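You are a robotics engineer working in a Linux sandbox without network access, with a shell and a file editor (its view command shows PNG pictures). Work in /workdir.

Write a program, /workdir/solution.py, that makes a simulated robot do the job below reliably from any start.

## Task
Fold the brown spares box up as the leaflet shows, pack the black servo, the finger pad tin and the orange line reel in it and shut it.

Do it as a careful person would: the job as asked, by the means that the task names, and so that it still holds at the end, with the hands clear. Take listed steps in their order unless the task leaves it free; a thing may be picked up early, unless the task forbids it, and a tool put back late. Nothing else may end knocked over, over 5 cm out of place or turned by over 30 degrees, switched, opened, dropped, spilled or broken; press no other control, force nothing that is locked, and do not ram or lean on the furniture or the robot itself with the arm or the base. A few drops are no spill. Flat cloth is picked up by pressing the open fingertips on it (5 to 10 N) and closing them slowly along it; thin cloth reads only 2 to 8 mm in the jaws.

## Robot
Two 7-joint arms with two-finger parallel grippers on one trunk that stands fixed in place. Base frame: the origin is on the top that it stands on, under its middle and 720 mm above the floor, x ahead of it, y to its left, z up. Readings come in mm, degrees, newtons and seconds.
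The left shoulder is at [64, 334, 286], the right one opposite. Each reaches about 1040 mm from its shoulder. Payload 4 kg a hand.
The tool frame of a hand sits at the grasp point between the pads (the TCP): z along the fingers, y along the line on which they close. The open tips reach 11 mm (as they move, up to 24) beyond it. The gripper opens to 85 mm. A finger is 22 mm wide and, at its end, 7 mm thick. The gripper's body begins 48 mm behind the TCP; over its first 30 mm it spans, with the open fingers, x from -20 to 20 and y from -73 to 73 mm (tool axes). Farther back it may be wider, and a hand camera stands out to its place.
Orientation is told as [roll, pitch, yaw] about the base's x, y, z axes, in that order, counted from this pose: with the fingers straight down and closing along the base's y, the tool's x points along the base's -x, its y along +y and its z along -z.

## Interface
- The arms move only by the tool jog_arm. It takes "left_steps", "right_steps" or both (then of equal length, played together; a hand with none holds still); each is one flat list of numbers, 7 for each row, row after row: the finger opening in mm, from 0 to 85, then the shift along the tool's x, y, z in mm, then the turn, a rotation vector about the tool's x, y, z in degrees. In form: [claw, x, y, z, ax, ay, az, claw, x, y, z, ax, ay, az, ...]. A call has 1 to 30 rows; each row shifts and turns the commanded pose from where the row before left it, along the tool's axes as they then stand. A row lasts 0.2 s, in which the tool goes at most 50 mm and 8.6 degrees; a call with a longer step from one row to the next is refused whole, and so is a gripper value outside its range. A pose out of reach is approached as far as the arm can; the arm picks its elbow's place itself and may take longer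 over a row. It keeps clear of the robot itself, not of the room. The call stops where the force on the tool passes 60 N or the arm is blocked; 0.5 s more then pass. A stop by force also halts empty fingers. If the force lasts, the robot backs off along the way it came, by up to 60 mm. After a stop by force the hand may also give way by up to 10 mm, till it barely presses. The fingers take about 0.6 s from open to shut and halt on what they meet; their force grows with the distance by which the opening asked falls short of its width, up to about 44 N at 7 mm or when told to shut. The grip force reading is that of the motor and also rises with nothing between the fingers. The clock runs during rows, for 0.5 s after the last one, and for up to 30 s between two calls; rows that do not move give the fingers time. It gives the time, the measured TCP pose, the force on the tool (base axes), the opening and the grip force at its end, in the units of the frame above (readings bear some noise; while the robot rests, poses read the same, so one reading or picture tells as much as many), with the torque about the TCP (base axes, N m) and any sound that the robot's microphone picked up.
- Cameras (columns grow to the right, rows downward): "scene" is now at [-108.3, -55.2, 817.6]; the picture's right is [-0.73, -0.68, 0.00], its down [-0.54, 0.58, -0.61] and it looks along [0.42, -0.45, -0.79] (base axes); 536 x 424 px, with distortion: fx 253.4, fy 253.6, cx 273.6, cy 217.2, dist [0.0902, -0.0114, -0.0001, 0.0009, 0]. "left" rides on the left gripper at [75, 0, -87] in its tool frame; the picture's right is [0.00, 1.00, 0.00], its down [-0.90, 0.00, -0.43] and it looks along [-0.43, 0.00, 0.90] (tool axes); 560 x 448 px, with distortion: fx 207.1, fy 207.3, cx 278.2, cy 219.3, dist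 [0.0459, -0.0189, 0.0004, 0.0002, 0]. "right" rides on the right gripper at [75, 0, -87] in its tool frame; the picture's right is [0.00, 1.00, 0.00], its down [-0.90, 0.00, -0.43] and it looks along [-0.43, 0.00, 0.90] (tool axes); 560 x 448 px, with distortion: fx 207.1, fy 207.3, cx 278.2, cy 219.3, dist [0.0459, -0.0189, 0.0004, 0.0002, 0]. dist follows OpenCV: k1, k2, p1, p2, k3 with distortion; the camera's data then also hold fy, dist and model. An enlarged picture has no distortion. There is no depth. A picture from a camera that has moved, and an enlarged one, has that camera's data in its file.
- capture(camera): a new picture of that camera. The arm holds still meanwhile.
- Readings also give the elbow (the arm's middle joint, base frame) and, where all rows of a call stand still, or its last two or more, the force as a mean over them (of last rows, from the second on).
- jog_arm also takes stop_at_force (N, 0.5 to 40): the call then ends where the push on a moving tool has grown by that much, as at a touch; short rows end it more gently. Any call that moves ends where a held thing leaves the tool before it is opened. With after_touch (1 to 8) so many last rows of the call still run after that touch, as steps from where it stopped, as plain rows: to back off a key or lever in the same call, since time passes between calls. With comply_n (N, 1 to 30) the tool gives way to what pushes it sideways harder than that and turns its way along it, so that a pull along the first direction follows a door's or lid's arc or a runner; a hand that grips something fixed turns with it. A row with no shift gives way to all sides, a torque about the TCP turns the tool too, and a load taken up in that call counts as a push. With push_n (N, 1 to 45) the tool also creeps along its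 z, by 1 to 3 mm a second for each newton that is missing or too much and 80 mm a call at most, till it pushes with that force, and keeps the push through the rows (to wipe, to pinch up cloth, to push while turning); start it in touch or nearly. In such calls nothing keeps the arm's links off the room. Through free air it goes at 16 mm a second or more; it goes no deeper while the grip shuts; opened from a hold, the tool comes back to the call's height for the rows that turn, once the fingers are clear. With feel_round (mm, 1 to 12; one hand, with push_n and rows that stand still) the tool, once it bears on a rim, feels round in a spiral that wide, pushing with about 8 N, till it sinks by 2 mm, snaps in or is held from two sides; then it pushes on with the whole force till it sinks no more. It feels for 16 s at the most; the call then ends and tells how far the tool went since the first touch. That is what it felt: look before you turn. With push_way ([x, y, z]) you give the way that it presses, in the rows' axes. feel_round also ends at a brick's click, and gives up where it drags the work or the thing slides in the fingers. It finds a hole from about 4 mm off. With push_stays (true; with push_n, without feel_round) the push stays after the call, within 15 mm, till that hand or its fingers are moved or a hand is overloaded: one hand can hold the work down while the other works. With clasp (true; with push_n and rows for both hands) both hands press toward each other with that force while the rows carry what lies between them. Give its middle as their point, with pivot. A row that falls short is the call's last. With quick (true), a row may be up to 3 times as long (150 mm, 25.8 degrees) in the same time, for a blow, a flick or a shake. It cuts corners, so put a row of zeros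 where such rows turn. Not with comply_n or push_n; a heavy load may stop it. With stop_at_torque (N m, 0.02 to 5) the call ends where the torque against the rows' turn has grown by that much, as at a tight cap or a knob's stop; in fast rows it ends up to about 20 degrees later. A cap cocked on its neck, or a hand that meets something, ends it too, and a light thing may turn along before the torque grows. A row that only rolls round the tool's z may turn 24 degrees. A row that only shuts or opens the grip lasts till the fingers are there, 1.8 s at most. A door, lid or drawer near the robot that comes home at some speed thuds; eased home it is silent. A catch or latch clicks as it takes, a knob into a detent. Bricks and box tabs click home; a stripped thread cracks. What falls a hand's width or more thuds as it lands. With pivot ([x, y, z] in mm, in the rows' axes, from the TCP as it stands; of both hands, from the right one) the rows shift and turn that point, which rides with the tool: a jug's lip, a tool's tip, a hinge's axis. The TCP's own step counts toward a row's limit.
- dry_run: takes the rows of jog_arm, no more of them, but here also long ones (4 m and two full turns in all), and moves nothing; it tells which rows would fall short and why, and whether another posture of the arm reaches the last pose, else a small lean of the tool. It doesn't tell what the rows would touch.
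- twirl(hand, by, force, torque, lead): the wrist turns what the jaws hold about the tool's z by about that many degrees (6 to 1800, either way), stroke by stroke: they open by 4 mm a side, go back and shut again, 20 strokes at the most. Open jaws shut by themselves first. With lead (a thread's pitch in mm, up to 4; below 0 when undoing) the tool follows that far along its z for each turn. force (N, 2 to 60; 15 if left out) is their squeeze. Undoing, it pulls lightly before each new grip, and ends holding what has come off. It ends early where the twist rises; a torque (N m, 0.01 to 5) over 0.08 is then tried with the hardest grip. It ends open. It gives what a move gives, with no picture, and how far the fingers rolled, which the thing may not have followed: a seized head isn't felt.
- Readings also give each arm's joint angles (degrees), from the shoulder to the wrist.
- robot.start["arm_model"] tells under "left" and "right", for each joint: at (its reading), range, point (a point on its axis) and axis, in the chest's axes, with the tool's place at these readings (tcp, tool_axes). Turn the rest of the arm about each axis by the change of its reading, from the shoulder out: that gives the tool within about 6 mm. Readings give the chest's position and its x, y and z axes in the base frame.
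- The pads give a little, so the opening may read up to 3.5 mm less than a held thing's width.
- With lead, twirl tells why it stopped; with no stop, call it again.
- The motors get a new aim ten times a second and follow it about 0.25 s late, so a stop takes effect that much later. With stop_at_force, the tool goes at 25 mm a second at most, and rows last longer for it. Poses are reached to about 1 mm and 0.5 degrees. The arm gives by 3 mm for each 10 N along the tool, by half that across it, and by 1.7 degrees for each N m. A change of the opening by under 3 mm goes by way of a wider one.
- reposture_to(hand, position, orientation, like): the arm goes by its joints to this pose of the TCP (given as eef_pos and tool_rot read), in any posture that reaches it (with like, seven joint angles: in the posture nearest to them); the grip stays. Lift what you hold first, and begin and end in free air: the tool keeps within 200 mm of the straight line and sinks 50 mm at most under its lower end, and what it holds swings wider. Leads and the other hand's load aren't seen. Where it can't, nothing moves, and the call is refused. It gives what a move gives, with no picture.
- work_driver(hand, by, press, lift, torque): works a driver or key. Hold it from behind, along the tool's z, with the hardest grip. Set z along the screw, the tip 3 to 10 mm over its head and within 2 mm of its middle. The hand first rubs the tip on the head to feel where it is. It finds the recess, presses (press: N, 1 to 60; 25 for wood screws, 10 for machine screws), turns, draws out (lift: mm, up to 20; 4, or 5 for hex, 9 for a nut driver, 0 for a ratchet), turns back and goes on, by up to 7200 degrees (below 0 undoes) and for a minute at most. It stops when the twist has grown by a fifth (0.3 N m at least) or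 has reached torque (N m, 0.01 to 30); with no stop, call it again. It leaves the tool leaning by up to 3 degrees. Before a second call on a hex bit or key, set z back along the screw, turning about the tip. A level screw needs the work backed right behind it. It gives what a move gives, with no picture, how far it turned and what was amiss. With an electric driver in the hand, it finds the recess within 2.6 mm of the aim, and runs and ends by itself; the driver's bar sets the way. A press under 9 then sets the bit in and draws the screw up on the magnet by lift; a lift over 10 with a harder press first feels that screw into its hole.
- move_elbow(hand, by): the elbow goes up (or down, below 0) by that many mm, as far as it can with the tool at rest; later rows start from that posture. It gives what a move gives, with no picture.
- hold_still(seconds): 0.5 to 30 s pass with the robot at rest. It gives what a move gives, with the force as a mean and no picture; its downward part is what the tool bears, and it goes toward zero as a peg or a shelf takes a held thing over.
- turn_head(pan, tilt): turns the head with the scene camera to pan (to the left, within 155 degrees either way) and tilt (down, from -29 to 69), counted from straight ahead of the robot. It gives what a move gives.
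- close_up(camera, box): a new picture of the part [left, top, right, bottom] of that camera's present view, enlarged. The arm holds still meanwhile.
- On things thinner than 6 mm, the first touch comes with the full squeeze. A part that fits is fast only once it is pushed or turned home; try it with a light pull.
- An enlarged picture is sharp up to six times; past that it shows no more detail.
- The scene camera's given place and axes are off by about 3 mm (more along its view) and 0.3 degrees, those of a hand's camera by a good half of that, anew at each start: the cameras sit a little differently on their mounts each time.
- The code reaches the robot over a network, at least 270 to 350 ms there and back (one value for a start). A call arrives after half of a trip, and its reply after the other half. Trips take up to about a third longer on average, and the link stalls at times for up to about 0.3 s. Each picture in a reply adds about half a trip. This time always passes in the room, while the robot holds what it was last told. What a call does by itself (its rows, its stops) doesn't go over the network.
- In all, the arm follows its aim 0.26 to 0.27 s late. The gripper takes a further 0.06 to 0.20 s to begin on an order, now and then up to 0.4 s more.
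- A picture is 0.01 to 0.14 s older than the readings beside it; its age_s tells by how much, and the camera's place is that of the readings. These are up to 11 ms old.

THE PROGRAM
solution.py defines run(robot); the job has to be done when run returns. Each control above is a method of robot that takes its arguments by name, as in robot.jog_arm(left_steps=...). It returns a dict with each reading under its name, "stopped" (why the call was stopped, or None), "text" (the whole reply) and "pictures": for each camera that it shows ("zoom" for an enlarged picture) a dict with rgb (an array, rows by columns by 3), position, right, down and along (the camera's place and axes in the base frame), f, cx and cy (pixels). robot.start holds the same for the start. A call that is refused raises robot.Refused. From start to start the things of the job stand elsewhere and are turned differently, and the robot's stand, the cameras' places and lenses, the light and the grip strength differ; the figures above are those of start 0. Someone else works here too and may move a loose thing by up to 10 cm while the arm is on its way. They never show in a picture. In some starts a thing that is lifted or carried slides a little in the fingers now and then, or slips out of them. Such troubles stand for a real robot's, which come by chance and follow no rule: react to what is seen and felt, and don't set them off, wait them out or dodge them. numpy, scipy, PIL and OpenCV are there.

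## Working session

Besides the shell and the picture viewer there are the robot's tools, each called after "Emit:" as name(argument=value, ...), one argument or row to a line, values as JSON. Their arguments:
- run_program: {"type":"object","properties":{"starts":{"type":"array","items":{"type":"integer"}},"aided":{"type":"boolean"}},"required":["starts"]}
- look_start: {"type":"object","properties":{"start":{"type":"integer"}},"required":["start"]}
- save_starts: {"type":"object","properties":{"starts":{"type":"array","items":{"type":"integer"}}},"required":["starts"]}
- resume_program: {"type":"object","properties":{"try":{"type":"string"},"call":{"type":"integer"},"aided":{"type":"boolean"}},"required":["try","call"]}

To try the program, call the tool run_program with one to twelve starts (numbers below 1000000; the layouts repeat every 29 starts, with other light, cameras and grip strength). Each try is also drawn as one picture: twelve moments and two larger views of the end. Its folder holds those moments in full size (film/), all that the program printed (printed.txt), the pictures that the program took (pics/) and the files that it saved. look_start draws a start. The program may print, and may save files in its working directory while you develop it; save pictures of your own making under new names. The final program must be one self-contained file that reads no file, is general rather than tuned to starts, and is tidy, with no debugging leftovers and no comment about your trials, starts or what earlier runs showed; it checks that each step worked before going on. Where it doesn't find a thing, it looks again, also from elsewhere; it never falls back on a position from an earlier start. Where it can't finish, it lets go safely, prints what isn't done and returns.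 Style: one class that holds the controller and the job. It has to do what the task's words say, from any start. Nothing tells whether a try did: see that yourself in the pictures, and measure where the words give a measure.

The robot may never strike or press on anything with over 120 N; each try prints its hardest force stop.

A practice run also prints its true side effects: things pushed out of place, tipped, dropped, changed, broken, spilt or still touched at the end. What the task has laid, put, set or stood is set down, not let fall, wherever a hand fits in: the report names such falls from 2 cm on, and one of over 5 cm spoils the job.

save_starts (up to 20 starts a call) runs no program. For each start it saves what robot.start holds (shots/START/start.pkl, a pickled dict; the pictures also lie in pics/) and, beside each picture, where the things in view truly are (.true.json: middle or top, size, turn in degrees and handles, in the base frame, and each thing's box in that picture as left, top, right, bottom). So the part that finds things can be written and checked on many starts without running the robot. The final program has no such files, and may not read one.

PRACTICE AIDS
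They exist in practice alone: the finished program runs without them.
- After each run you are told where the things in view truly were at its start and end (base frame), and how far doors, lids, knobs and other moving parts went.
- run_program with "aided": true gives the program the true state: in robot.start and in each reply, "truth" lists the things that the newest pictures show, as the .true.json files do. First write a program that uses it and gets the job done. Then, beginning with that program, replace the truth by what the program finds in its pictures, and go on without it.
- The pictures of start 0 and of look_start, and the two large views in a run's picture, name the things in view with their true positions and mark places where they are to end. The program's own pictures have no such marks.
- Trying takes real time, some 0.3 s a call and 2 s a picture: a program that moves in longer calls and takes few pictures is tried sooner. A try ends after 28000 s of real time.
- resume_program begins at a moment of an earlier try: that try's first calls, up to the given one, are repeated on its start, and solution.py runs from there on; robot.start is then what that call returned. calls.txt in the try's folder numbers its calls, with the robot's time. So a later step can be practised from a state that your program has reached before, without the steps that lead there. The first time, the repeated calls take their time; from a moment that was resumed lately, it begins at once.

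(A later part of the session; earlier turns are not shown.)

```bash
cd /workdir; cat src/c_plan.py src/e_move.py
```

```text
    # ------------------------------------------------------------------ room and clearance

    def posture(self, hand, p, R):
        """The wrist, the elbow and the tool's roll at these tool poses, and how far the arm is inside its joint ranges."""
        shoulder, tool = self.shoulder[hand], R[..., 2]
        wrist = p - WRIST_TO_TCP * tool
        span = wrist - shoulder
        length = np.linalg.norm(span, axis=-1)
        ahead = unit(span * (1, 1, 0))
        bend = np.clip((UPPER_ARM ** 2 + length ** 2 - FOREARM ** 2) / (2 * UPPER_ARM * length), -1, 1)
        tilt = np.pi / 2 - np.arcsin(span[..., 2] / length) - np.arccos(bend)
        elbow = shoulder + UPPER_ARM * (np.sin(tilt)[..., None] * ahead + np.cos(tilt)[..., None] * Z)
        fore = unit(wrist - elbow)
        hinge = unit(np.cross(fore, tool))
        swing = np.degrees(np.arccos(np.clip(dot(hinge, np.cross(Z, ahead)), -1, 1)))
        pitch = np.degrees(np.arccos(np.clip(dot(fore, tool), -1, 1)))
        roll = np.degrees(np.arctan2(dot(hinge, R[..., 0]), -dot(hinge, R[..., 1])))
        ease = np.minimum.reduce([length - 258, 712 - length, 2 * (112 - pitch), 2 * (pitch - 6), 95 - swing,
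                                  165 - np.abs(roll), 3 * (np.degrees(tilt) + 2)])
        return wrist, elbow, roll, ease

    def arm_shape(self, hand, p, R, width=0.0):
        """Balls that fill the arm at these tool poses, and how far it is inside its joint ranges."""
        wrist, elbow, _, ease = self.posture(hand, p, R)
        for spot in (spot for arm, spot in self.barred if arm == hand):
            ease = np.minimum(ease, np.linalg.norm(wrist - spot, axis=-1) - 50)
        share = vec(.25, .5, .75, 1)[:, None]
        balls = np.concatenate([self.hand_balls(p, R, width),
                                wrist[..., None, :] + share * (elbow - wrist)[..., None, :],
                                elbow[..., None, :] + share[:3] * (self.shoulder[hand] - elbow)[..., None, :]], -2)
        return balls, ease

    def leaflet_gap(self, points):
        """Distance of points from the A-shaped leaflet."""
        half, foot, lean, top = LEAFLET
        local = (points - self.leaflet[0]) @ self.leaflet[1]
        y, z = np.abs(local[..., 1] - lean), local[..., 2]
        foot = np.where(local[..., 1] < lean, foot + lean, foot - lean)
        slope = np.hypot(foot, top)
        across = (y * top + (z - top) * foot) / slope
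        beyond = np.maximum(((z - top) * top - y * foot) / slope, 0)
        side = np.where(beyond > 0, np.hypot(across, beyond), across)
        end = np.abs(local[..., 0]) - half
        return np.where((side > 0) & (end > 0), np.hypot(side, end), np.maximum(side, end))

    def trunk_gap(self, points):
        """Distance of points from the camera mast and the feet of both arms."""
        gaps = []
        for a, b, radius in self.posts:
            t = np.clip(dot(points - a, b - a) / dot(b - a, b - a), 0, 1)
            gaps.append(np.linalg.norm(points - a - t[..., None] * (b - a), axis=-1) - radius)
        return np.minimum.reduce(gaps)

    def table_gaps(self, points):
        """Distances of points inside the table's edges; the last edge is the open one at the robot."""
        return self.table[:, 2] - points[..., :2] @ self.table[:, :2].T

    def room_gap(self, hand, balls):
        """Least distance of an arm from the leaflet, the walls, the table top and the trunk.

        Fingertips that work at the table's level also have to be inside its open edge.
        """
        n = len(HAND_BALLS)
        gap = self.leaflet_gap(balls) - self.radii - 8
        gap[..., :n + 4] = np.minimum(gap[..., :n + 4], self.trunk_gap(balls[..., :n + 4, :]) - self.radii[:n + 4])
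        gap[..., 4:] = np.minimum(gap[..., 4:], balls[..., 4:, 2] - self.radii[4:])
        keep, edges = np.minimum(self.radii[:, None], self.table_gaps(self.shoulder[hand])[:3] - 40), self.table_gaps(balls)
        edges[..., 1] -= np.clip(1.5 * (balls[..., 2] - 420), 0, PEGS)
        gap[..., 0] = np.minimum(gap[..., 0], np.where(balls[..., 0, 2] < 20, edges[..., 0, 3], 99))
        return np.minimum(gap, (edges[..., :3] - keep).min(-1)).min(-1)

    def ball_gap(self, a, b):
        """Least distance between two sets of arm balls."""
        n = a.shape[-2]
        square = dot(a, a)[..., :, None] + dot(b, b)[..., None, :] - 2 * a @ np.swapaxes(b, -1, -2)
        return (np.sqrt(np.maximum(square, 0)) - self.radii[:n, None] - self.radii[:n]).min((-1, -2))

    @staticmethod
    def panel_frames(angles):
        """For each panel, the turn and shift that take it from the flat blank to its folded place."""
        frames = {"floor": (np.eye(3), np.zeros(3))}
        for name, (parent, point, out, _) in PANELS.items():
            if parent:
                R0, t0 = frames[parent]
                R, pivot = turn(np.cross((*out, 0), Z), angles.get(name, 0.0)), vec(*point, CARD / 2)
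                frames[name] = R0 @ R, t0 + R0 @ (pivot - R @ pivot)
        return frames

    def card_gap(self, balls, angles, skip=()):
        """Least distance of arm balls, given in the box frame, from the panels that stand up."""
        gap = np.full(balls.shape[:-2], 999.0)
        for name, (R, t) in self.panel_frames(angles).items():
            if name not in skip and np.abs(R - np.eye(3)).max() > .05:
                outline = np.array(PANELS[name][3])
                low, high = vec(*outline.min(0), 0), vec(*outline.max(0), CARD)
                local = (balls - t) @ R
                away = np.linalg.norm(local - np.clip(local, low, high), axis=-1)
                gap = np.minimum(gap, (away - self.radii[:balls.shape[-2]]).min(-1))
        return gap

    @staticmethod
    def hand_balls(p, R, width=0.0):
        local = HAND_BALLS[:, :3] + np.multiply.outer(width, np.outer(BALL_SPREAD, Y))
        return p[..., None, :] + local @ np.swapaxes(R, -1, -2)

    # ------------------------------------------------------------------ ways to hold and to push

    @staticmethod
    def tool_turn(heading, lean):
        """Tool axes with the camera toward heading and the wrist leant along the vector lean, by its length."""
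        lean = np.asarray(lean, float)
        tilt = np.radians(np.stack([-lean[..., 1], lean[..., 0], 0 * lean[..., 0]], -1))
        return Rotation.from_rotvec(tilt).as_matrix() @ turn(Z, np.asarray(heading) + 180.0) @ DOWN

    def tool_turns(self, heading, x, y):
        """The same for arrays of headings and of leans toward x and y."""
        heading, x, y = np.broadcast_arrays(heading, x, y)
        return self.tool_turn(heading.ravel(), np.c_[x.ravel(), y.ravel()]).reshape(*heading.shape, 3, 3)

    @staticmethod
    def keyed(keys, **more):
        """Ways of one hand with the poses that are checked for clearance, picked from its paths."""
        return dict(more, p=np.stack([p[:, k] for (p, _), k in keys], 1), R=np.stack([R[:, k] for (_, R), k in keys], 1))

    @staticmethod
    def tip_offset(R, out=None):
        """From the spot that the shut fingertips touch to the TCP: on a floor, or on an edge that faces out."""
        corners = R @ (TIP * [(1, 1, 1), (1, -1, 1), (-1, 1, 1), (-1, -1, 1)]).T
        offset = -R[..., 2] * TIP[2]
        offset[..., 2] = -corners[..., 2, :].min(-1)
        if out is not None:
            offset = offset - out * (dot(offset, out) + (out @ corners).min(-1))[..., None]
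        return offset

    def holds(self, spots, angles, count=260, most=30):
        """A fixed random choice of ways to press on these spots of the card."""
        rng = np.random.default_rng(1)
        n = count * 4
        spot = np.array(spots, float)[rng.integers(len(spots), size=n)]
        way, size = rng.uniform(0, 2 * np.pi, n), most * np.sqrt(rng.uniform(0, 1, n))
        R = self.tool_turn(rng.integers(8, size=n) * 45.0, size[:, None] * np.stack([np.cos(way), np.sin(way)], 1))
        p = spot + self.tip_offset(R)
        free = np.flatnonzero(self.card_gap(self.hand_balls(p, R), angles) > 5)[:count]
        return dict(spot=spot[free], p=p[free, None], R=R[free, None], cost=(size[free] / 12) ** 2)

    def pair_up(self, push, hold, angles, skip, line=None):
        """A step: its pushes, its holds, and how well each push goes with each hold."""
        if push["R"].ndim == 3:
            push["R"] = np.repeat(push["R"][:, None], push["p"].shape[1], 1)
        pushing = self.hand_balls(push["p"], push["R"], push.get("width", 0))
        holding = self.hand_balls(hold["p"], hold["R"])
        gap = np.array([self.ball_gap(balls, holding).min(1) for balls in pushing])
        gap = np.minimum(gap, 10 + 3 * self.card_gap(pushing, angles, skip).min(1)[:, None])
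        cost = push["cost"][:, None] + hold["cost"]
        if line is not None:
            off = np.abs(dot(push["spot"][:, None] - hold["spot"], line))
            gap, cost = np.where(off <= 25, gap, -99), cost + (off / 15) ** 2
        return dict(push=push, hold=hold, gap=gap, cost=cost)

    def flap_step(self, name, angles):
        """Ways to lift a long flap by its edge and to fold it right over."""
        parent, point, out, outline = PANELS[name]
        point, out = vec(*point, 0), vec(*out, 0)
        along = np.cross(Z, out)
        depth = (np.array(outline) @ out[:2]).max() - point @ out
        stations = np.linspace(-1, 1, 5) * (36 if "wing" in name else 60 if "side" in name else 45)
        station, flip, lean = np.array(list(itertools.product(stations, (0, 180), (-24, -12, 0, 12, 24)))).T
        R = self.tool_turn(np.degrees(np.arctan2(out[1], out[0])) + flip, lean[:, None] * along[:2] + out[:2])
        spot = point + station[:, None] * along
        keys = np.array([(depth + 12) * out + 60 * Z, (depth + 12) * out + Z, -(depth - 9) * out + 8 * Z, -(depth - 12) * out + 75 * Z])
        push = dict(spot=spot, R=R, p=(spot + self.tip_offset(R, out))[:, None] + keys,
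                    depth=depth + 0 * lean, cost=(lean / 12) ** 2 + (station / 60) ** 2)
        spots = [point + s * along - d * out + CARD * Z for s in stations for d in (120, 140, 155, 164)]
        return self.pair_up(push, self.holds(spots, angles), angles, [name], along)

    def ear_step(self, name, angles):
        """Ways to sweep an ear round its crease.

        The flat of the fingers turns with the ear and leans back, so that the tips push it low down;
        pushed higher, it would tip the side in and dig into the card under it.
        """
        side, end = np.sign(PANELS[name][1])
        flip, (outward, endward) = np.repeat((0, 180), 7), np.array(2 * [
            (5, 7), (1, 10), (11, 6), (11, 12), (2, 19), (12, 20), (2, 29)]).T
        ear = np.linspace(-58, 160, 15)
        R = self.tool_turns(flip[:, None] + side * end * np.clip(ear, 5, 55), side * outward[:, None], end * endward[:, None])
        ear = np.radians(ear)[:, None]
        along = np.cos(ear) * end * Y - np.sin(ear) * side * X
        ahead = -np.cos(ear) * side * X - np.sin(ear) * end * Y
        rise = 42 * R[..., 2] / R[..., 2, 2, None] * (1, 1, 0)
        flat, edge = np.abs(dot(R[..., 0], ahead)), np.abs(dot(R[..., 1], ahead))
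        lead = TIP[0] * flat + np.maximum(TIP[1] * edge, 19 * edge + dot(rise, ahead)) + CARD / 2
        radius = 42 - dot(rise, along) * np.clip(ear[:, 0] - 1, 0, 1)
        path = vec(side * 91.5, end * 93.3, 5.5) + radius[..., None] * along - lead[..., None] * ahead + self.tip_offset(R)
        nudge = vec(side * 93, end * 72, 28) + self.tip_offset(R[:, 0], side * X)
        push = self.keyed([((path, R), k) for k in (0, 0, 7, 14)] + [((nudge[:, None], R), 0)], path=path, turns=R,
                          cost=(outward / 9) ** 2 + ((endward - 8) / 9) ** 2)
        push["p"][:, 0] += 62 * Z
        spots = [(x, y, CARD) for x in (-45, 0, 45) for y in ((-60,) if self.packed else (-70, -35, 0, 35, 70))]
        return self.pair_up(push, self.holds(spots, angles), angles, [name, PANELS[name][0]])

    def front_step(self, angles):
        """Ways to lift the front strip, roll it over the ears, turn the hand and pinch the wall."""
        station, flip, twist, lean = np.array(list(itertools.product((-15, 0, 15), (-90, 90), (-90, 90), (-18, -12, -6, 0, 6, 12, 18)))).T
        R = self.tool_turns(flip[:, None] + np.outer(twist, (0, 0, 0, .5, 1, 1)), lean[:, None], vec(-1, -1, -1, 0, 0, 0))
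        spot = station[:, None] * X
        keys = vec((0, -222, 60), (0, -222, 1), (0, -67, 62), (0, -67, 62), (0, -67, 62), (0, -90, 8))
        push = dict(spot=spot, R=R, p=spot[:, None] + self.tip_offset(R) + keys, cost=(lean / 9) ** 2)
        spots = [(x, y, CARD) for x in (-30, -15, 0, 15, 30) for y in (50, 65, 80)]
        return self.pair_up(push, self.holds(spots, angles), angles, ["front wall", "wall top", "inner wall"], X)

    def back_step(self, angles):
        """Ways to pinch a wing and to raise the lid by it, which creases the back wall."""
        side, flip, back = np.array(list(itertools.product((-1, 1), (90, -90), (-8, 4, 16)))).T
        side, flip, back, late = [np.repeat(a, 3) for a in (side, flip, back)] + [np.tile((-16, -4, 8), len(side))]
        wall = np.array([0, 13, 26, 39, 52, 64, 76, 56, 36])
        R = self.tool_turns(flip[:, None], 0, back[:, None] + (late - back)[:, None] * wall / 76)
        wall = np.radians(wall)[:, None]
        R = np.array([turn(np.cos(wall) * Y + np.sin(wall) * Z, -9 * s) for s in side]) @ R
        pads = (96.5 + 180 * np.cos(wall) - 28 * np.sin(wall)) * Y + (1.5 + 180 * np.sin(wall) + 28 * np.cos(wall)) * Z
        path = pads + 83 * side[:, None, None] * X - 11 * R[..., 2], R
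        push = self.keyed([(path, k) for k in (0, 0, 3, 6)], path=path[0], turns=R, width=36.0,
                          cost=((back - late - 18) / 12) ** 2 + ((back - 6) / 12) ** 2)
        push["p"][:, 0] += 60 * Z
        hold = self.holds([(x, -60, CARD) for x in (-40, 0, 40)], angles, 120, 24)
        return self.pair_up(push, hold, angles, ["right lid wing", "left lid wing"])

    def lid_step(self, angles):
        """Ways to push the back wall home from behind and to fold the lid over,
        while the other hand backs the front wall and then guides the flap in."""
        heading, back, aside = np.array([
            (heading, back, aside) for heading in (62, 90, 118, -90) for back in ((10, 18, 26) if heading > 0 else (24,))
            for aside in (-20, -10, 0, 10, 20)]).T
        R = self.tool_turns(heading[:, None], aside[:, None], back[:, None] + np.zeros(len(BEHIND_LID)))
        marks = BEHIND_LID[:, :2] @ (Y, Z) - np.outer(np.tan(np.radians(back)), BEHIND_LID[:, 2])[..., None] * Y
        behind = marks + self.tip_offset(R, Y), R
        R = self.tool_turns(heading[:, None], aside[:, None], vec(24, 14, 4))
        clamp = vec(0, 87, 55) - TIP[2] * R[..., 2] + TIP[1] * np.abs(R[..., 2:, 1]) * Z, R
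        keys = [(behind, k) for k in (0, 1, 7, 9, 10)] + [(clamp, 0), (clamp, 2)]
        push = self.keyed(keys, cost=(aside / 11) ** 2 + ((back - 18) / 14) ** 2 + 4 * (np.abs(heading) != 90))
< truncated lines 241-249 >
...e box at this place: score, pushing hand, push and hold."""
        origin, axes = place
        push, hold = step["push"], step["hold"]
        best = (-99.0, None, None, None)
        for hand in HANDS:
            pushing, ease = self.arm_shape(hand, origin + push["p"] @ axes.T, axes @ push["R"], push.get("width", 0))
            can_push = ease.min(1)
            i = np.flatnonzero(can_push > enough)
            can_push = np.minimum(can_push[i], self.room_gap(hand, pushing[i]).min(1)) if len(i) else i
            if not len(i) or can_push.max() <= enough:
                continue
            holding, ease = self.arm_shape(OTHER[hand], origin + hold["p"] @ axes.T, axes @ hold["R"])
            j = np.flatnonzero(ease.min(1) > enough)
            if not len(j):
                continue
            can_hold = np.minimum(ease[j], self.room_gap(OTHER[hand], holding[j])).min(1)
            gap = np.minimum(np.minimum(can_push[:, None], can_hold), step["gap"][np.ix_(i, j)])
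            cost = step["cost"][np.ix_(i, j)]
            score = np.minimum(gap, 35) - cost
            a, b = np.unravel_index(np.argsort(-score, axis=None)[:24], score.shape)
            apart = np.minimum(self.ball_gap(pushing[i[a]], holding[j[b]]).min(1),
                               self.ball_gap(pushing[i[a], 0], holding[j[b], 0] + HOVER * Z)) - 10
            score = np.minimum(np.minimum(gap[a, b], apart), 35) - cost[a, b]
            k = np.argmax(score)
            if score[k] > best[0]:
                best = (score[k], hand, i[a[k]], j[b[k]])
        return best


    # ------------------------------------------------------------------ moving

    def call(self, name, **arguments):
        reply = getattr(self.robot, name)(**arguments)
        self.reply = reply if "left_eef_pos" in reply else self.reply
        self.clicks += str(reply.get("heard")).count("click")
        return reply

    def pose(self, hand):
        turned = Rotation.from_euler("xyz", self.reply[hand + "_tool_rot"], degrees=True).as_matrix()
        return vec(*self.reply[hand + "_eef_pos"]), turned @ DOWN

    def force(self, hand):
        return vec(*self.reply[hand + "_wrist_force"])

    def settle(self, *hands):
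        """After a move that was cut short, takes the measured poses as the aims."""
        for hand in hands:
            self.aim[hand] = Aim(*self.pose(hand), self.aim[hand].width)

    def chain(self, hand, angles):
        """The TCP, the tool's axes, the joints' places and the Jacobian at these joint angles."""
        model = self.arm_model[hand]
        R, shift, points, axes = np.eye(3), self.chest, [], []
        for angle, at, point, axis in zip(angles, model["at"], np.array(model["point"]), np.array(model["axis"])):
            points.append(R @ point + shift)
            axes.append(R @ unit(axis))
            R = R @ turn(axis, angle - at)
            shift = points[-1] - R @ point
        p = R @ model["tcp"] + shift
        return p, R @ np.transpose(model["tool_axes"]), np.array(points), np.r_[np.cross(axes, p - points).T, np.transpose(axes)]

    def give(self, hand):
        """The matrix that tells how far a hand yields, where it now is, to a force on it."""
        _, R, _, J = self.chain(hand, self.reply[hand + "_joint angles"])
        return 1e-6 * J[:3] @ J[:3].T + .16 * np.eye(3) + .12 * np.outer(R[:, 2], R[:, 2])

    def shifted(self, hand, shift, step=45):
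        aim = self.aim[hand]
        return aim._replace(p=aim.p + shift, step=step)

    def rows(self, hand, way):
        """The rows that lead a hand through these aims, each with the aim that it reaches."""
        p, R = self.aim[hand][:2]
        rows = []
        for aim in way:
            twist = Rotation.from_matrix(R.T @ aim.R).as_rotvec()
            n = int(np.ceil(max(1, np.linalg.norm(aim.p - p) / aim.step, np.degrees(np.linalg.norm(twist)) / 8.4)))
            shift, part = (aim.p - p) / n, Rotation.from_rotvec(twist / n).as_matrix()
            for _ in range(n):
                row = [aim.width, *(shift @ R), *np.degrees(twist / n)]
                p, R = p + shift, R @ part
                rows.append((row, Aim(p, R, aim.width)))
        return rows

    def move(self, ways, **options):
        """Leads the hands through their lists of aims, together; tells whether they got through."""
        rows = {hand: self.rows(hand, way) for hand, way in ways.items()}
        count = max(map(len, rows.values()))
        for part in rows.values():
            last = part[-1][1]
            part += [([last.width] + [0] * 6, last)] * (count - len(part))
        for first in range(0, count, 30):
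            parts = {hand: part[first:first + 30] for hand, part in rows.items()}
            self.call("jog_arm", **options,
                      **{hand + "_steps": [float(x) for row, _ in part for x in row] for hand, part in parts.items()})
            self.aim.update({hand: part[-1][1] for hand, part in parts.items()})
            if self.reply["stopped"]:
                self.settle(*HANDS)
                return False
            for hand in filter(self.fell_short, rows):
                self.barred.append((hand, self.aim[hand].p - WRIST_TO_TCP * self.aim[hand].R[:, 2]))
                self.scores.clear()
                self.settle(*rows)
                return False
        return True

    def fell_short(self, hand):
        """Whether the last call could not bring a hand to its aim."""
        told = any(key.startswith(hand + " hand out of reach") and "short by" in str(value) for key, value in self.reply.items())
        return told or np.linalg.norm(self.pose(hand)[0] - self.aim[hand].p) > 12 + 2 * np.linalg.norm(self.force(hand))

    def must_move(self, ways):
        if not self.move(ways):
            raise Setback(f"a move ended early ({self.reply['stopped'] or 'out of reach'})")

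    def slip_to(self, hand, aim):
        """Goes on to an aim also where the robot halts because the card has slid between the fingers."""
        for _ in range(3):
            if self.move({hand: [aim]}) or "held thing" not in str(self.reply["stopped"]):
                break
        if self.reply["stopped"]:
            raise Setback(f"a move ended early ({self.reply['stopped']})")

    def polar(self, hand, aim):
        """A pose as bearing, distance and height of the wrist from the shoulder, heading and lean."""
        span = aim.p - WRIST_TO_TCP * aim.R[:, 2] - self.shoulder[hand]
        bearing = np.degrees(np.arctan2(span[1], span[0]))
        local = turn(Z, -bearing) @ aim.R
        lean = -unit(local[:2, 2]) * np.degrees(np.arccos(np.clip(-local[2, 2], -1, 1)))
        heading, roll = -heading_of(self.tool_turn(0.0, lean).T @ local), self.posture(hand, aim.p, aim.R)[2]
        return vec(bearing, np.hypot(*span[:2]), span[2], roll + wrap(heading - roll), *lean)

    def from_polar(self, hand, q):
        flat = q.reshape(-1, 6)
        about = turn(Z, flat[:, 0])
        R = about @ self.tool_turn(flat[:, 3], flat[:, 4:])
        p = self.shoulder[hand] + about[..., 0] * flat[:, 1:2] + flat[:, 2:3] * Z + WRIST_TO_TCP * R[..., 2]
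        return p.reshape(*q.shape[:-1], 3), R.reshape(*q.shape[:-1], 3, 3)

    def air_gap(self, hand, p, R, width, *others):
        """Least clearance of an arm in free air, from everything, with the other arm at these aims.

        What is carried also keeps away from the table's open edge.
        """
        balls, ease = self.arm_shape(hand, p, R, width)
        gap = np.minimum.reduce([ease + 10, self.room_gap(hand, balls), balls[..., :4, 2].min(-1) - 40])
        if self.carrying and self.carrying[0] == hand:
            gap = np.minimum(gap, np.maximum(self.table_gaps(p)[..., 3] / 8 + 10, 9))
        if self.angles:
            gap = np.minimum(gap, self.card_gap((balls[..., :14, :] - self.place[0]) @ self.place[1], self.angles))
        for other in others:
            gap = np.minimum(gap, self.ball_gap(balls, self.arm_shape(OTHER[hand], *other[:3])[0]) - 8)
        return gap

    def arms_apart(self, hand, aim, other):
        return self.ball_gap(self.arm_shape(hand, *aim[:3])[0], self.arm_shape(OTHER[hand], *other[:3])[0])

    def route(self, hand, start, goal, other):
        """Aims that lead a hand through free air to its goal, or None."""
        a, b = self.polar(hand, start), self.polar(hand, goal)
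        width = max(start.width, goal.width)
        ends = [self.air_gap(hand, *aim[:2], width, other) for aim in (start, goal)]
        if ends[1] < -12 or self.arms_apart(hand, goal, other) < 2:
            return None
        t = np.linspace(0, 1, 25)
        rise = 5 * (np.abs(b - a) / (6, 45, 45, 8, 8, 8)).max()
        need = np.minimum.reduce([ends[0] - 3 + rise * t, ends[1] - 3 + rise * (1 - t), 0 * t + 22])
        bumps = np.stack([np.interp(t, (0, .25, .75, 1), weights) for weights in ((0, 1, 0, 0), (0, 0, 1, 0))], 1)
        line, rng = a + t[:, None] * (b - a), np.random.default_rng(2)
        bend, best = np.zeros((1, 2, 6)), None
        for spread in (1, .6, 3, 1.5, .6, .3, 0):
            q = line + bumps @ bend
            lack = np.maximum(need - self.air_gap(hand, *self.from_polar(hand, q), width, other), 0).max(1)
            cost = lack + (np.abs(np.diff(q, axis=1)) / (6, 45, 45, 8, 8, 8)).max(2).sum(1) / 3
            k = np.argmin(cost)
            best = (lack[k], q[k], bend[k])
            if lack[k] < 1:
                break
            noise = rng.normal(size=(120, 1, 6)) + .6 * rng.normal(size=(120, 2, 6))
            noise[0] = 0
            bend = bend[k] + spread * noise * (14, 60, 60, 25, 10, 10) * rng.uniform(.3, 1, (120, 1, 1))
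        if best[0] > 14:
            return None
        q = best[1]
        effort = np.r_[0, np.cumsum(1e-6 + self.efforts(*self.from_polar(hand, q)))]
        marks = np.linspace(0, effort[-1], int(effort[-1]) + 2)[1:]
        p, R = self.from_polar(hand, np.stack([np.interp(marks, effort, column) for column in q.T], 1))
        return [Aim(*pose, goal.width, 49) for pose in zip(p, R)]

    @staticmethod
    def efforts(p, R):
        """How many rows the stretches between these poses take."""
        angles = np.degrees(Rotation.from_matrix(np.swapaxes(R[:-1], 1, 2) @ R[1:]).magnitude())
        return np.maximum(np.linalg.norm(np.diff(p, axis=0), axis=1) / 44, angles / 7.8)

    def aside(self, hand, *others):
        """A pose out of the way for a hand, on its own side, with the other arm at these aims."""
        q = np.array(list(itertools.product(np.arange(-96, 97, 12), (320, 400, 480), (170, 260, 330),
                                            (-70, 0, 70), [0], [0])), float)
        p, R = self.from_polar(hand, q)
        gap = self.air_gap(hand, p, R, self.aim[hand].width, *others)
        far = (np.abs(q - self.polar(hand, self.aim[hand])) / (6, 45, 45, 8, 8, 8)).max(1)
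        apart = np.min([np.linalg.norm((p - other.p)[:, :2], axis=1) for other in others], 0)
        across = np.maximum(250 - p[:, 1] * np.sign(self.shoulder[hand][1]), 0)
        k = np.argmin(far / 2 + across / 12 - np.minimum(gap, 40) - np.minimum(apart, 350) / 12)
        return Aim(p[k], R[k], self.aim[hand].width)

    def plans(self, goals):
        """Orders of single moves that may bring the hands to their goals, the shortest first."""
        for order in itertools.permutations(goals):
            if len(order) == 2 or self.arms_apart(order[0], goals[order[0]], self.aim[OTHER[order[0]]]) > 70:
                yield [(hand, goals[hand]) for hand in order]
        for order in itertools.permutations(goals):
            hand, other = order[0], OTHER[order[0]]
            yield [(other, self.aside(other, self.aim[hand], goals[hand]))] + [(h, goals[h]) for h in order]
        for order in itertools.permutations(goals):
            hand, other = order[0], OTHER[order[0]]
            away = self.aside(other, goals[hand])
            yield [(hand, self.aside(hand, self.aim[other], away)), (other, away)] + [(h, goals[h]) for h in order]

    def bring(self, goals):
        """Brings one hand or both through free air to these aims; a hand that is in the way goes aside."""
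        for plan in self.plans(goals):
            aims, legs = dict(self.aim), []
            for hand, goal in plan:
                way = self.route(hand, aims[hand], goal, aims[OTHER[hand]])
                if way is None:
                    break
                aims[hand] = goal
                legs += [{hand: part} for part in self.portions(way)]
            else:
                for leg in legs:
                    self.must_move(leg)
                    self.raise_elbows()
                return
        raise Setback("no free way for the arms")

    @staticmethod
    def portions(way, most=14):
        count = -(-len(way) // most)
        return [way[k * len(way) // count:(k + 1) * len(way) // count] for k in range(count)]

    def raise_elbows(self):
        """Puts an elbow that has drifted sideways back on top, where the clearances count on it."""
        for hand in HANDS:
            off = self.posture(hand, *self.pose(hand))[1] - self.reply[hand + "_elbow"]
            if np.linalg.norm(off) > 80:
                self.call("move_elbow", hand=hand, by=float(off[2] + 30))

    def loaded(self, hand, aim, force, step=5):
        """The aim at which a hand that stands at this aim's pose bears that force; a stretched arm gets less."""
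        beyond = self.give(hand) @ force
        return aim._replace(p=aim.p - beyond * min(1, MOST_GIVE / (np.linalg.norm(beyond) + 1e-9)), step=step)

    def bear(self, hand, force):
        """The aim at which a hand that presses on the card comes to bear that force, or as much of it as its arm can."""
        give, p = self.give(hand), self.pose(hand)[0]
        beyond = p - self.aim[hand].p - give @ self.force(hand) + np.outer(np.linspace(1, .4, 25), give @ force)
        return self.aim[hand]._replace(p=p - beyond[np.argmax(np.linalg.norm(beyond, axis=1) < MOST_GIVE)], step=3)

    def press(self, hand, held, force):
        """The aims that bring a hand down on the card with that force."""
        return [held._replace(p=held.p + 6 * Z, step=30), self.loaded(hand, held, force * Z, 6)]

    def lift_off(self, *hands):
        """Lifts these hands straight up and clear, one after the other."""
        ways, wait = {}, 0
        for hand in hands:
            p = self.pose(hand)[0]
            ways[hand] = [self.aim[hand]] * wait + [self.aim[hand]._replace(p=vec(*p[:2], z), step=step)
                                                    for z, step in ((p[2] + 10, 14), (max(100, p[2] + 55), 25))]
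            wait = len(self.rows(hand, ways[hand]))
        self.must_move(ways)

    def pinch(self, hand, width=0.0):
        """Shuts the fingers on the card where they stand, or opens them that wide."""
        self.pinching = None if width else hand
        self.must_move({hand: [self.aim[hand]._replace(width=width)]})
```

```bash
cd /workdir; cat src/i_job.py src/f_carry.py dev/devjob.py; ls runs | tail -20
```

```text
    # ------------------------------------------------------------------ the job

    def limber_up(self):
        """Lifts the hands over the leaflet's height, unwinds the wrists and takes the elbows away from the back wall."""
        ways = {}
        for hand, sign in zip(HANDS, (-1, 1)):
            (p, R, *_), shoulder, elbow = self.aim[hand], self.shoulder[hand], vec(*self.reply[hand + "_elbow"])
            p, roll = vec(*p[:2], max(p[2], LEAFLET[3] + 80)), sign * self.reply[hand + "_joint angles"][6]
            away = -np.sign(np.cross(elbow - shoulder, (*self.table[1, :2], 0))[2])
            swing = turn(Z, away * np.clip((PEGS + 70 - self.table_gaps(elbow)[1]) / 5, 0, 10))
            ways[hand] = [Aim(p, R), Aim(shoulder + swing @ (p - shoulder), swing @ turn(Z, np.clip(roll, -90, 90) - roll) @ R)]
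        self.move(ways)
        for _ in range(2):
            self.raise_elbows()

    def survey(self):
        """Finds the table, the leaflet, the blank and the things."""
        if self.table is None:
            views = [self.view(picture) for picture in self.robot.start["pictures"].values()]
            self.find_table(views)
            self.limber_up()
            views += self.look("scene")
        else:
            views = self.look(*HANDS)
            for side in (-300, 300):
                self.face(vec(350, side, 0))
                views += self.look("scene")
        self.find_table(views)
        self.find_leaflet(views)
        views = [self.crop(view) for view in views]
        _, q, _, agreed = self.fit_box(views, self.search_box(views), {}, 4, 1)
        if agreed < .8:
            raise Setback("the blank was not seen")
        self.place = self.from_slide(q)
        self.seek_items(views)

    def work(self):
        """Does all that is left to do."""
        if self.place is None:
            self.survey()
        else:
            self.face(self.place[0])
            self.find_box(("scene", *HANDS))
            if len(self.items) < len(ITEMS):
                views = self.look(*HANDS)
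                self.review(views)
                self.seek_items(views + self.look("scene"))
        self.plan = self.plan or self.plan_work(self.as_slide(self.place), self.done, len(self.scores) + 20000)
        if self.plan is None:
            raise Setback("no place was found where both hands reach the card")
        packing = next((k for k, (_, names) in enumerate(self.plan) if "back wall" in names), 0)
        for k, (path, names) in enumerate(self.plan):
            names = [name for name in names if name not in self.done]
            if names:
                self.slide_to(path[-1], names, [later for later, _ in self.plan[k + 1:packing + 1]])
            for name in names:
                if name == "back wall":
                    self.pack()
                self.fold(name)

    def let_go(self):
        """Puts back what is carried, opens a pinch and lifts the hands that are low, the higher one first."""
        if self.carrying:
            self.attempt(lambda: self.carry_to(self.carrying[2]))
        if self.carrying:
            self.attempt(lambda: self.set_down(self.carrying[2].p[2]))
        if self.pinching:
            self.pinch(self.pinching, 30)
        low = sorted((hand for hand in HANDS if self.pose(hand)[0][2] < 95), key=lambda hand: -self.pose(hand)[0][2])
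        if low:
            self.lift_off(*low)

    def withdraw(self):
        """Takes both hands away from the box."""
        for hand in HANDS:
            self.bring({hand: self.aside(hand, self.aim[OTHER[hand]], Aim(self.place[0] + 60 * Z, DOWN))})

    def attempt(self, action):
        """Carries out an action; gives what went wrong, or None."""
        try:
            action()
        except (Setback, self.robot.Refused) as error:
            self.note(f"setback: {error}")
            self.plan = self.plan if isinstance(error, Lost) else None
            return str(error)

    def run(self):
        for _ in range(24):
            trouble = self.attempt(self.work)
            self.attempt(self.let_go)
            if not trouble:
                break
        if self.place is not None:
            self.attempt(self.withdraw)
        if trouble:
            left = [name for names in STAGES for name in names if name not in self.done]
            loose = [name for name in ITEMS if name not in self.packed]
            print(f"Not finished, as {trouble}. Not folded: {', '.join(left) or 'nothing'}. Not packed: {', '.join(loose) or 'nothing'}.")
        else:
            print("The box is folded, packed and shut.")

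    # ------------------------------------------------------------------ carrying the things

    def grip_poses(self, name, centres, headings, lean):
        """Tool poses that hold a thing which stands at these places, and their clearances by hand."""
        R = turn(Z, headings + 180.0) @ turn(Y, lean) @ DOWN
        tilt = np.radians(abs(lean))
        p = centres + (5 + 9 * np.cos(tilt) + 11 * np.sin(tilt)) * Z - 12 * R[..., 2]
        width = ITEMS[name][0]
        balls = self.hand_balls(p, R, width)
        near = self.card_gap((balls - self.place[0]) @ self.place[1], self.angles)
        for other, (centre, _) in self.items.items():
            if other != name:
                away = np.linalg.norm((balls[:, :2] - centre)[..., :2], axis=-1).min(1)
                near = np.minimum(near, away - ITEMS[other][1] - 13)
        gaps = {}
        for hand in HANDS:
            shape, ease = self.arm_shape(hand, p[:, None] + np.outer((0, 75), Z), R[:, None], width)
            gaps[hand] = np.minimum(np.minimum(ease, self.room_gap(hand, shape)).min(1), 2 * near + 8)
        return p, R, gaps

    def plan_carry(self, name, spots, costs):
        """The best hand to take a thing and set it on one of these spots, with both poses and where it ends; or None."""
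        centre, yaw = self.items[name]
        headings = yaw + np.arange(0, 360, 90 if name == SERVO else 20)
        crosswise = np.sin(np.radians(headings - yaw)) ** 2 * (name == SERVO)
        centres = centre - 5 * np.outer(crosswise, turn(Z, yaw)[:, 1])
        spot, heading = np.array(list(itertools.product(range(len(spots)), np.arange(0, 360, 30 if len(spots) > 1 else 10)))).T
        best = (0.0, None)
        for lean in (0.0, 14.0, -14.0, 28.0, -28.0, 42.0, -42.0):
            p, R, take = self.grip_poses(name, centres, headings, lean)
            q, Q, leave = self.grip_poses(name, spots[spot], heading, lean)
            for hand in HANDS:
                there = (np.linalg.norm(p + 75 * Z - self.aim[hand].p, axis=1) < 60) & (self.twists(R, self.aim[hand].R) < 12)
                takes = np.minimum(take[hand], 30) + 12 * there * (take[hand] > 5) - 15 * crosswise - 99 * (take[hand] <= 0)
                i = np.argmax(takes)
                swing = np.abs(wrap(heading - headings[i])) / 60
                worths = np.minimum(leave[hand], 30) + takes[i] - costs[spot] - swing - (lean / 8) ** 2 + 100
                j = np.argmax(worths * (leave[hand] > 0))
                if min(take[hand][i], leave[hand][j]) > 0 and worths[j] > best[0]:
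                    best = (worths[j], (hand, Aim(p[i], R[i]), Aim(q[j], Q[j]), (spots[spot[j]], yaw + heading[j] - headings[i])))
        return best[1]

    @staticmethod
    def twists(R, other):
        """The angles between tool axes."""
        return np.degrees(np.arccos(np.clip(((R * other).sum((-1, -2)) - 1) / 2, -1, 1)))

    def carry(self, name, spots, costs):
        """Takes a thing and sets it on the best of these spots; tells whether a hand reaches both."""
        hand = None
        for _ in range(5):
            plan = self.plan_carry(name, spots, costs)
            if plan is None:
                return False
            take, leave, end = plan[1:]
            above = Aim(take.p + 75 * Z, take.R, ITEMS[name][0])
            if hand == plan[0] and np.linalg.norm(above.p - self.aim[hand].p) < 30 and self.twists(above.R, self.aim[hand].R) < 25:
                break
            hand = plan[0]
            self.bring({hand: above})
            views = self.look(hand)
            if not self.find_item(name, views):
                del self.items[name]
                self.seek_items(views + self.look("scene"))
                hand = None
        else:
            raise Setback(f"the {name} did not stay where it was seen")
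        self.must_move({hand: [above, above._replace(p=take.p + 26 * Z, step=25)]})
        self.move({hand: [take._replace(width=above.width, step=5)]}, stop_at_force=5)
        if self.pose(hand)[0][2] > take.p[2] + 4:
            raise Lost(f"the fingers did not get round the {name}")
        self.carrying = hand, name, take
        del self.items[name]
        self.must_move({hand: [take]})
        self.check_grip()
        self.move({hand: [self.shifted(hand, 75 * Z, 25)]})
        self.carry_to(leave)
        self.set_down(leave.p[2])
        self.items[name], views = end, self.look(hand)
        if not self.find_item(name, views):
            del self.items[name]
            raise Lost(f"the {name} was not seen where it was set down")
        self.review(views)
        return True

    def check_grip(self):
        """Makes sure that what is carried is still in the hand; else notes where it was lost."""
        hand, name, _ = self.carrying
        if self.reply[hand + "_gripper_width"] < 8 or "held thing" in str(self.reply["stopped"]):
            self.carrying, self.fallen[name] = None, self.pose(hand)[0]
            raise Lost(f"the {name} is not in the hand")

    def carry_to(self, aim):
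        self.check_grip()
        try:
            self.bring({self.carrying[0]: aim._replace(p=aim.p + 75 * Z)})
        finally:
            self.check_grip()

    def set_down(self, height):
        """Lowers what is carried till it is felt to stand, with the TCP about at that height, and lets go."""
        hand, name, _ = self.carrying
        self.move({hand: [self.shifted(hand, (height + 22 - self.aim[hand].p[2]) * Z, 25)]})
        self.check_grip()
        self.move({hand: [self.shifted(hand, -30 * Z, 2.5)]}, stop_at_force=4)
        self.note("set down", hand)
        self.carrying = None
        if name in self.fallen:
            self.fallen[name] = self.aim[hand].p
        self.slip_to(hand, self.aim[hand]._replace(width=ITEMS[name][0]))
        self.lift_off(hand)

    def room_for(self, points, paths):
        """How far points on the table are from where the flat blank goes on these slide paths."""
        origin, axes = self.from_slide(np.concatenate(paths))
        local = np.einsum("kij,nki->nkj", axes, points[:, None] - origin)[..., :2]
        return np.linalg.norm(local - np.clip(local, (-141, -200), (141, 371)), axis=-1).min(1)

    def park(self, name, paths):
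        """Sets a thing on a free spot of the table, off these slide paths."""
        spots = self.table_grid(0.0, 30.0).reshape(-1, 3)
        spots = spots[(self.table_gaps(spots).min(-1) > 55) & (self.leaflet_gap(spots) > 80) & (self.trunk_gap(spots) > 70)]
        for other, (centre, _) in self.items.items():
            spots = spots[np.linalg.norm(spots - centre, axis=1) > (105 if other != name else 0)]
        room = self.room_for(spots, paths)
        far = np.linalg.norm(spots - paths[-1][-1] * (1, 1, 0), axis=1) + np.linalg.norm(spots - self.items[name][0], axis=1) / 2
        costs = np.maximum(110 - room, 0) / 3 + np.maximum(130 - self.table_gaps(spots)[:, 3], 0) / 6 + far / 40
        order = [k for k in np.argsort(costs) if room[k] > 78][:240:3]
        if not order or not self.carry(name, spots[order], costs[order]):
            raise Setback(f"no free spot was found for the {name}")

    def clear_way(self, paths, later):
        """Takes the loose things off these slide paths and, where it can, off the later ones too."""
        for name in ITEMS:
            if not self.is_inside(name) and self.room_for(self.items[name][0][None], paths)[0] < 64:
                for count in range(len(later), -1, -1):
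                    try:
                        self.park(name, paths + later[:count])
                        break
                    except Setback as error:
                        if self.carrying or isinstance(error, Lost) or name not in self.items or not count:
                            raise

    def is_inside(self, name):
        return "front wall" in self.done and np.abs((self.items[name][0] - self.place[0]) @ self.place[1]).max() < 80

    def spot_for(self, name):
        return self.place[0] + self.place[1] @ PACKED[name]

    def review(self, views):
        """Looks whether the packed things still lie on their spots."""
        for name in list(self.packed):
            if self.spot_item(name, views) and np.linalg.norm(self.items[name][0] - self.spot_for(name)) > 22:
                self.packed.remove(name)

    def pack(self):
        """Sets the things in the box. One that no hand can bring there at once is first set down nearer;
        one that has fallen in is taken up again and set down, unless no hand fits round it."""
        for _ in range(9):
            name = next((name for name in ITEMS if name not in self.packed), None)
            if name is None:
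                return
            carried = self.carry(name, self.spot_for(name)[None], np.zeros(1))
            if self.is_inside(name):
                self.packed.add(name)
            elif not carried:
                self.park(name, [self.as_slide(self.place)[None]])
        raise Setback("the things did not stay in the box")


import builtins, time, pickle, traceback, os
np.set_printoptions(precision=1, suppress=True, linewidth=220)
_log = open('log.txt', 'w')
def print(*a): builtins.print(*a, file=_log, flush=True)
SHORT = lambda n: ''.join(w[0] for w in n.split()).upper() if ' ' in n else n
OVERRIDE = False; MOST_FAILS = 4


class Dev(BoxJob):
    def __init__(self, robot):
        self.T = {}; self.ncall = 0; self.npic = 0
        if 'STATE' in globals():
            import base64
            sts = [pickle.loads(base64.b64decode(s)) for s in STATE]
            self.which = which = int(np.argmin([sum(np.linalg.norm(s['aim'][h][0] - robot.start[h + '_eef_pos']) for h in HANDS) for s in sts]))
            self.__dict__.update(sts[which]); self.which = which; self.fails = 0; self.__dict__.setdefault('rolled', False); self.__dict__.setdefault('packed', set()); self.__dict__.setdefault('fallen', {}); self.__dict__.setdefault('barred', []); self.plan = None; self.robot = robot; self.reply = robot.start
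            self.aim = {h: Aim(*x) for h, x in self.aim.items()}; self.steps, self.scores, self.shaped = {}, {}, (None, None); self.carrying = self.carrying and (*self.carrying[:2], Aim(*self.carrying[2]))
            self.npic = 0
        else:
            BoxJob.__init__(self, robot)
        self.fake = 'Fake' in str(type(robot)); self.cpu = time.process_time()
        self.upd(robot.start)

    def state(self):
        return {k: ({h: tuple(x) for h, x in v.items()} if k == 'aim' else (*v[:2], tuple(v[2])) if k == 'carrying' and v else v) for k, v in self.__dict__.items() if k not in ('robot', 'reply', 'steps', 'scores', 'shaped', 'shots')}

    def upd(self, r):
        new = {t['name'].replace('brown spares box', '').strip() or 'box': t for t in r.get('truth', []) or []}
        self.T.update(new)
        if 'box' in new:
            b = new['box']; o = vec(*b['centre'][:2], 0); yaw = b['yaw']; t = new.get('lid flap')
            if 'inside' in new: o = vec(*new['inside']['top'][:2], 0) + 2 * turn(Z, yaw)[:, 1] * -1
            if t and 'lid' in self.T and 'back wall' in self.T and abs(self.T['lid']['now']) < 3 and abs(self.T['back wall']['now']) < 3:
                d = vec(*t['pivot']) - o; yaw += wrap(np.degrees(np.arctan2(d[1], d[0])) - 90 - yaw)
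            self.tp = o, turn(Z, yaw)

    def call(self, name, **a):
        before = self.reply
        if not self.fake:
            with open('states.pkl', 'ab') as f: pickle.dump((self.ncall, self.state()), f)
        r = BoxJob.call(self, name, **a)
        keep = lambda d: {k: v for k, v in d.items() if k not in ('pictures', 'truth', 'arm_model')}
        if name in ('jog_arm', 'move_elbow') and not self.fake:
            with open('calls.pkl', 'ab') as f: pickle.dump((name, a, keep(before), keep(r)), f)
        self.upd(r); self.ncall += 1
        if self.fake and 'left_steps' in a and hasattr(self, 'inside'): self.clicks = 2
        if name == 'capture':
            p = r['pictures'][a['camera']]
            self.shots = getattr(self, 'shots', [])[-7:] + [({**p, 'rgb': cv2.imencode('.png', p['rgb'])[1]}, keep(self.reply))]
        if r.get('stopped'): print(self.ncall, 'STOP', name, r['stopped'][:110])
        for k in r:
            if 'leant' in k or 'touch' in k or 'short by' in str(r[k]) and k != 'text': print(self.ncall, 'KEY', k, r[k])
        if name == 'move_elbow': print('  elbow', a['hand'], round(a['by']), before[a['hand'] + '_joint angles'][2], r[a['hand'] + '_joint angles'][2])
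        return r

    def log_look(self, kind, n, state, *args):
        with open('looks.pkl', 'ab') as f: pickle.dump((self.ncall, kind, self.shots[-n:], state, args, dict(self.T), getattr(self, 'tp', None)), f)

    def truths(self):
        t = self.T['leaflet']; self.leaflet = (vec(*t['centre'][:2], 0), turn(Z, t['yaw']))
        self.place = self.tp
        for n in ITEMS:
            if n in self.T: self.items[n] = (vec(*self.T[n]['centre'][:2], self.T[n]['foot_top_z'][0]), self.T[n]['yaw'])

    def survey(self):
        if self.fake:
            self.find_table([self.view(p) for p in self.robot.start['pictures'].values()]); self.truths()
            self.limber_up(); return
        BoxJob.survey(self)
        print(self.ncall, self.reply['time'], 'survey', self.as_slide(self.place), self.leaflet[0], {SHORT(n): v[0][:2] for n, v in self.items.items()})
        if 'leaflet' in self.T: print('   leaflet error', self.leaflet[0][:2] - self.T['leaflet']['centre'][:2], round(wrap(heading_of(self.leaflet[1]) - self.T['leaflet']['yaw']), 1))

    def look(self, *cameras):
        return [] if self.fake else BoxJob.look(self, *cameras)

    def find_box(self, cameras, earlier=()):
        if self.fake:
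            self.guesses = self.guesses[:1]; self.angles = dict(self.guesses[0]); self.reply['time'] += .6 * len(cameras); return []
        was, n, state = self.as_slide(self.place), self.ncall, pickle.loads(pickle.dumps(self.state()))
        try:
            views = BoxJob.find_box(self, cameras, earlier)
        finally:
            self.log_look('box', len(cameras) + (self.ncall - n > len(cameras)), state, cameras)
        s = f"{self.ncall} {self.reply['time']:.0f}   box {self.as_slide(self.place)} moved {self.travel(was, self.as_slide(self.place)):.1f}" + ' WIDE' * (self.ncall - n > len(cameras))
        if hasattr(self, 'tp'):
            e = (self.place[0] - self.tp[0]) @ self.tp[1]; a = wrap(heading_of(self.place[1]) - heading_of(self.tp[1]))
            off = {k: (round(v), round(self.T[k]['now'])) for k, v in self.angles.items() if k in self.T and abs(v - self.T[k]['now']) > 7}
            s += f" err {e[:2]} {a:.1f} " + ' '.join(f'{SHORT(k)}{v[0]}/{v[1]}' for k, v in off.items())
            if OVERRIDE and (np.linalg.norm(e) > 7 or abs(a) > 2.5): self.place = self.tp; s += ' OVERRIDDEN'
        else: s += ' ' + ' '.join(f'{SHORT(k)}{v:.0f}' for k, v in self.angles.items() if abs(v - state['angles'].get(k, 0)) > 3)
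        print(s); return views

    def spot_item(self, name, views):
        return False if self.fake else BoxJob.spot_item(self, name, views)

    def find_item(self, name, views):
        if self.fake: return True
        state = pickle.loads(pickle.dumps(self.state())); ok = BoxJob.find_item(self, name, views); self.log_look('item', 1, state, name)
        s = f"{self.ncall} {self.reply['time']:.0f}   {name} " + (f"{self.items[name][0]} {self.items[name][1]:.0f}" if ok else 'NOT SEEN')
        if ok and name in self.T: s += f" err {self.items[name][0][:2] - self.T[name]['centre'][:2]} {wrap(2 * (self.items[name][1] - self.T[name]['yaw'])) / 2 * (name == SERVO):.0f} tilt {self.T[name]['tilt']}"
        print(s); return ok

    def bring(self, goals):
        try: BoxJob.bring(self, goals)
        except Setback as e:
            if 'free way' in str(e):
                with open('brings.pkl', 'ab') as f: pickle.dump((self.state(), {h: tuple(g) for h, g in goals.items()}), f)
            raise

    def feel_edge(self, *a):
        return (np.zeros(3), 0) if self.fake else BoxJob.feel_edge(self, *a)

    def check_grip(self):
        if not self.fake: BoxJob.check_grip(self)

    def raise_elbows(self):
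        if not self.fake: BoxJob.raise_elbows(self)

    def plan_work(self, now, done, effort):
        if self.fake and not done and os.path.exists('plan.pkl') and not getattr(self, 'fails', 0): plan = pickle.load(open('plan.pkl', 'rb'))
        else: plan = BoxJob.plan_work(self, now, done, effort)
        if self.fake and not done: pickle.dump(plan, open('plan.pkl', 'wb'))
        if len(done) == len(self.done): print(self.ncall, 'PLAN', *[f"{p[-1].round().astype(int).tolist()}{','.join(map(SHORT, n))}" for p, n in plan or []], f'cpu {time.process_time() - self.cpu:.0f}')
        return plan

    def carry(self, name, spots, costs):
        print(self.ncall, f"{self.reply['time']:.0f} CARRY", name, self.items[name][0][:2], len(spots))
        ok = BoxJob.carry(self, name, spots, costs)
        if self.fake or not ok: print('   ->', ok and self.items[name][0][:2])
        return ok

    def slide(self, hand, p, R):
        print(self.ncall, f"{self.reply['time']:.0f} SLIDE", hand, len(p), 'at', (p[0] - self.place[0]) @ self.place[1], 'z', R[0][:, 2] @ self.place[1])
        return BoxJob.slide(self, hand, p, R)

    def take_up(self, name, *a):
        self.inside = 1; r = BoxJob.take_up(self, name, *a); hand, _, push, hold = r
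        lean = lambda R: np.degrees(np.arcsin(-R[:2, 2])).round().astype(int).tolist()
        hd = lambda R: round(heading_of(R))
        print(self.ncall, f"{self.reply['time']:.0f} STEP", SHORT(name), round(self.rate_step(self.step_for(name, self.done), self.place)[0]), hand, 'at', push['p'][0, :2].round(), hd(push['R'][0]), lean(push['R'][0]), 'hold', hold['p'][0, :2].round(), hd(hold['R'][0]), lean(hold['R'][0]))
        return r

    def ang(self):
        now = {k: round(v['now']) for k, v in self.T.items() if 'now' in v}; was = getattr(self, 'was', {})
        ch = {k: v for k, v in now.items() if abs(v - was.get(k, 0)) > (1 if 'lid' not in k else 0)}; self.was = {**was, **ch}
        return ' '.join(f"{SHORT(k)}{v}" for k, v in ch.items())

    def note(self, tag, *hands):
        if self.place is None or self.fake and 'setback' not in tag: return print(self.ncall, tag) if 'setback' in tag else None
        o, B = self.place; to, tB = getattr(self, 'tp', self.place)
        s = f"{self.reply['time']:.0f}   . {tag}:"
        for h in hands[:getattr(self, 'nh', 2)]:
            p, R = self.pose(h); tip = p + self.reach(np.clip(self.reply[h + '_gripper_width'], 0, 85)) * R[:, 2]
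            s += f" {h[0]} tip{(tip - o) @ B} e{np.round((p - self.aim[h].p) @ B).astype(int)} F{np.round(self.force(h) @ B).astype(int)}"
            if self.aim[h].width: s += f" w{self.reply[h + '_gripper_width']}/{self.reply[h + '_grip_force']}"
        tilt = self.T.get('box', {}).get('tilt')
        print(self.ncall, s, '|', self.ang(), *(['| box', np.round((to - o) @ B)[:2], round(np.degrees(np.arcsin((B.T @ tB)[1, 0])), 1), tilt or ''] if np.linalg.norm(to - o) > 4 or abs((B.T @ tB)[1, 0]) > .025 or tilt else []), self.reply.get('heard') or '')

    @staticmethod
    def reach(width):
        return np.sqrt(57.5 ** 2 - (width / 2 - 5.5) ** 2) - 33

    def attempt(self, action):
        def loud():
            try: action()
            except (Setback, self.robot.Refused):
                print('   in', ' < '.join(f.name for f in traceback.extract_tb(__import__('sys').exc_info()[2])[:1:-1])); self.fails = getattr(self, 'fails', 0) + (.4 if isinstance(__import__('sys').exc_info()[1], Lost) else 1); raise
        if getattr(self, 'fails', 0) >= MOST_FAILS and action == self.work: return 'too many setbacks'
        return BoxJob.attempt(self, loud)
059_start15
060_start15
061_start0
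061_start13
061_start15
061_start19
061_start22
061_start26
061_start3
061_start9
062_start0
062_start13
062_start15
062_start22
062_start25
062_start26
062_start3
062_start9
063_start25
064_start9
```

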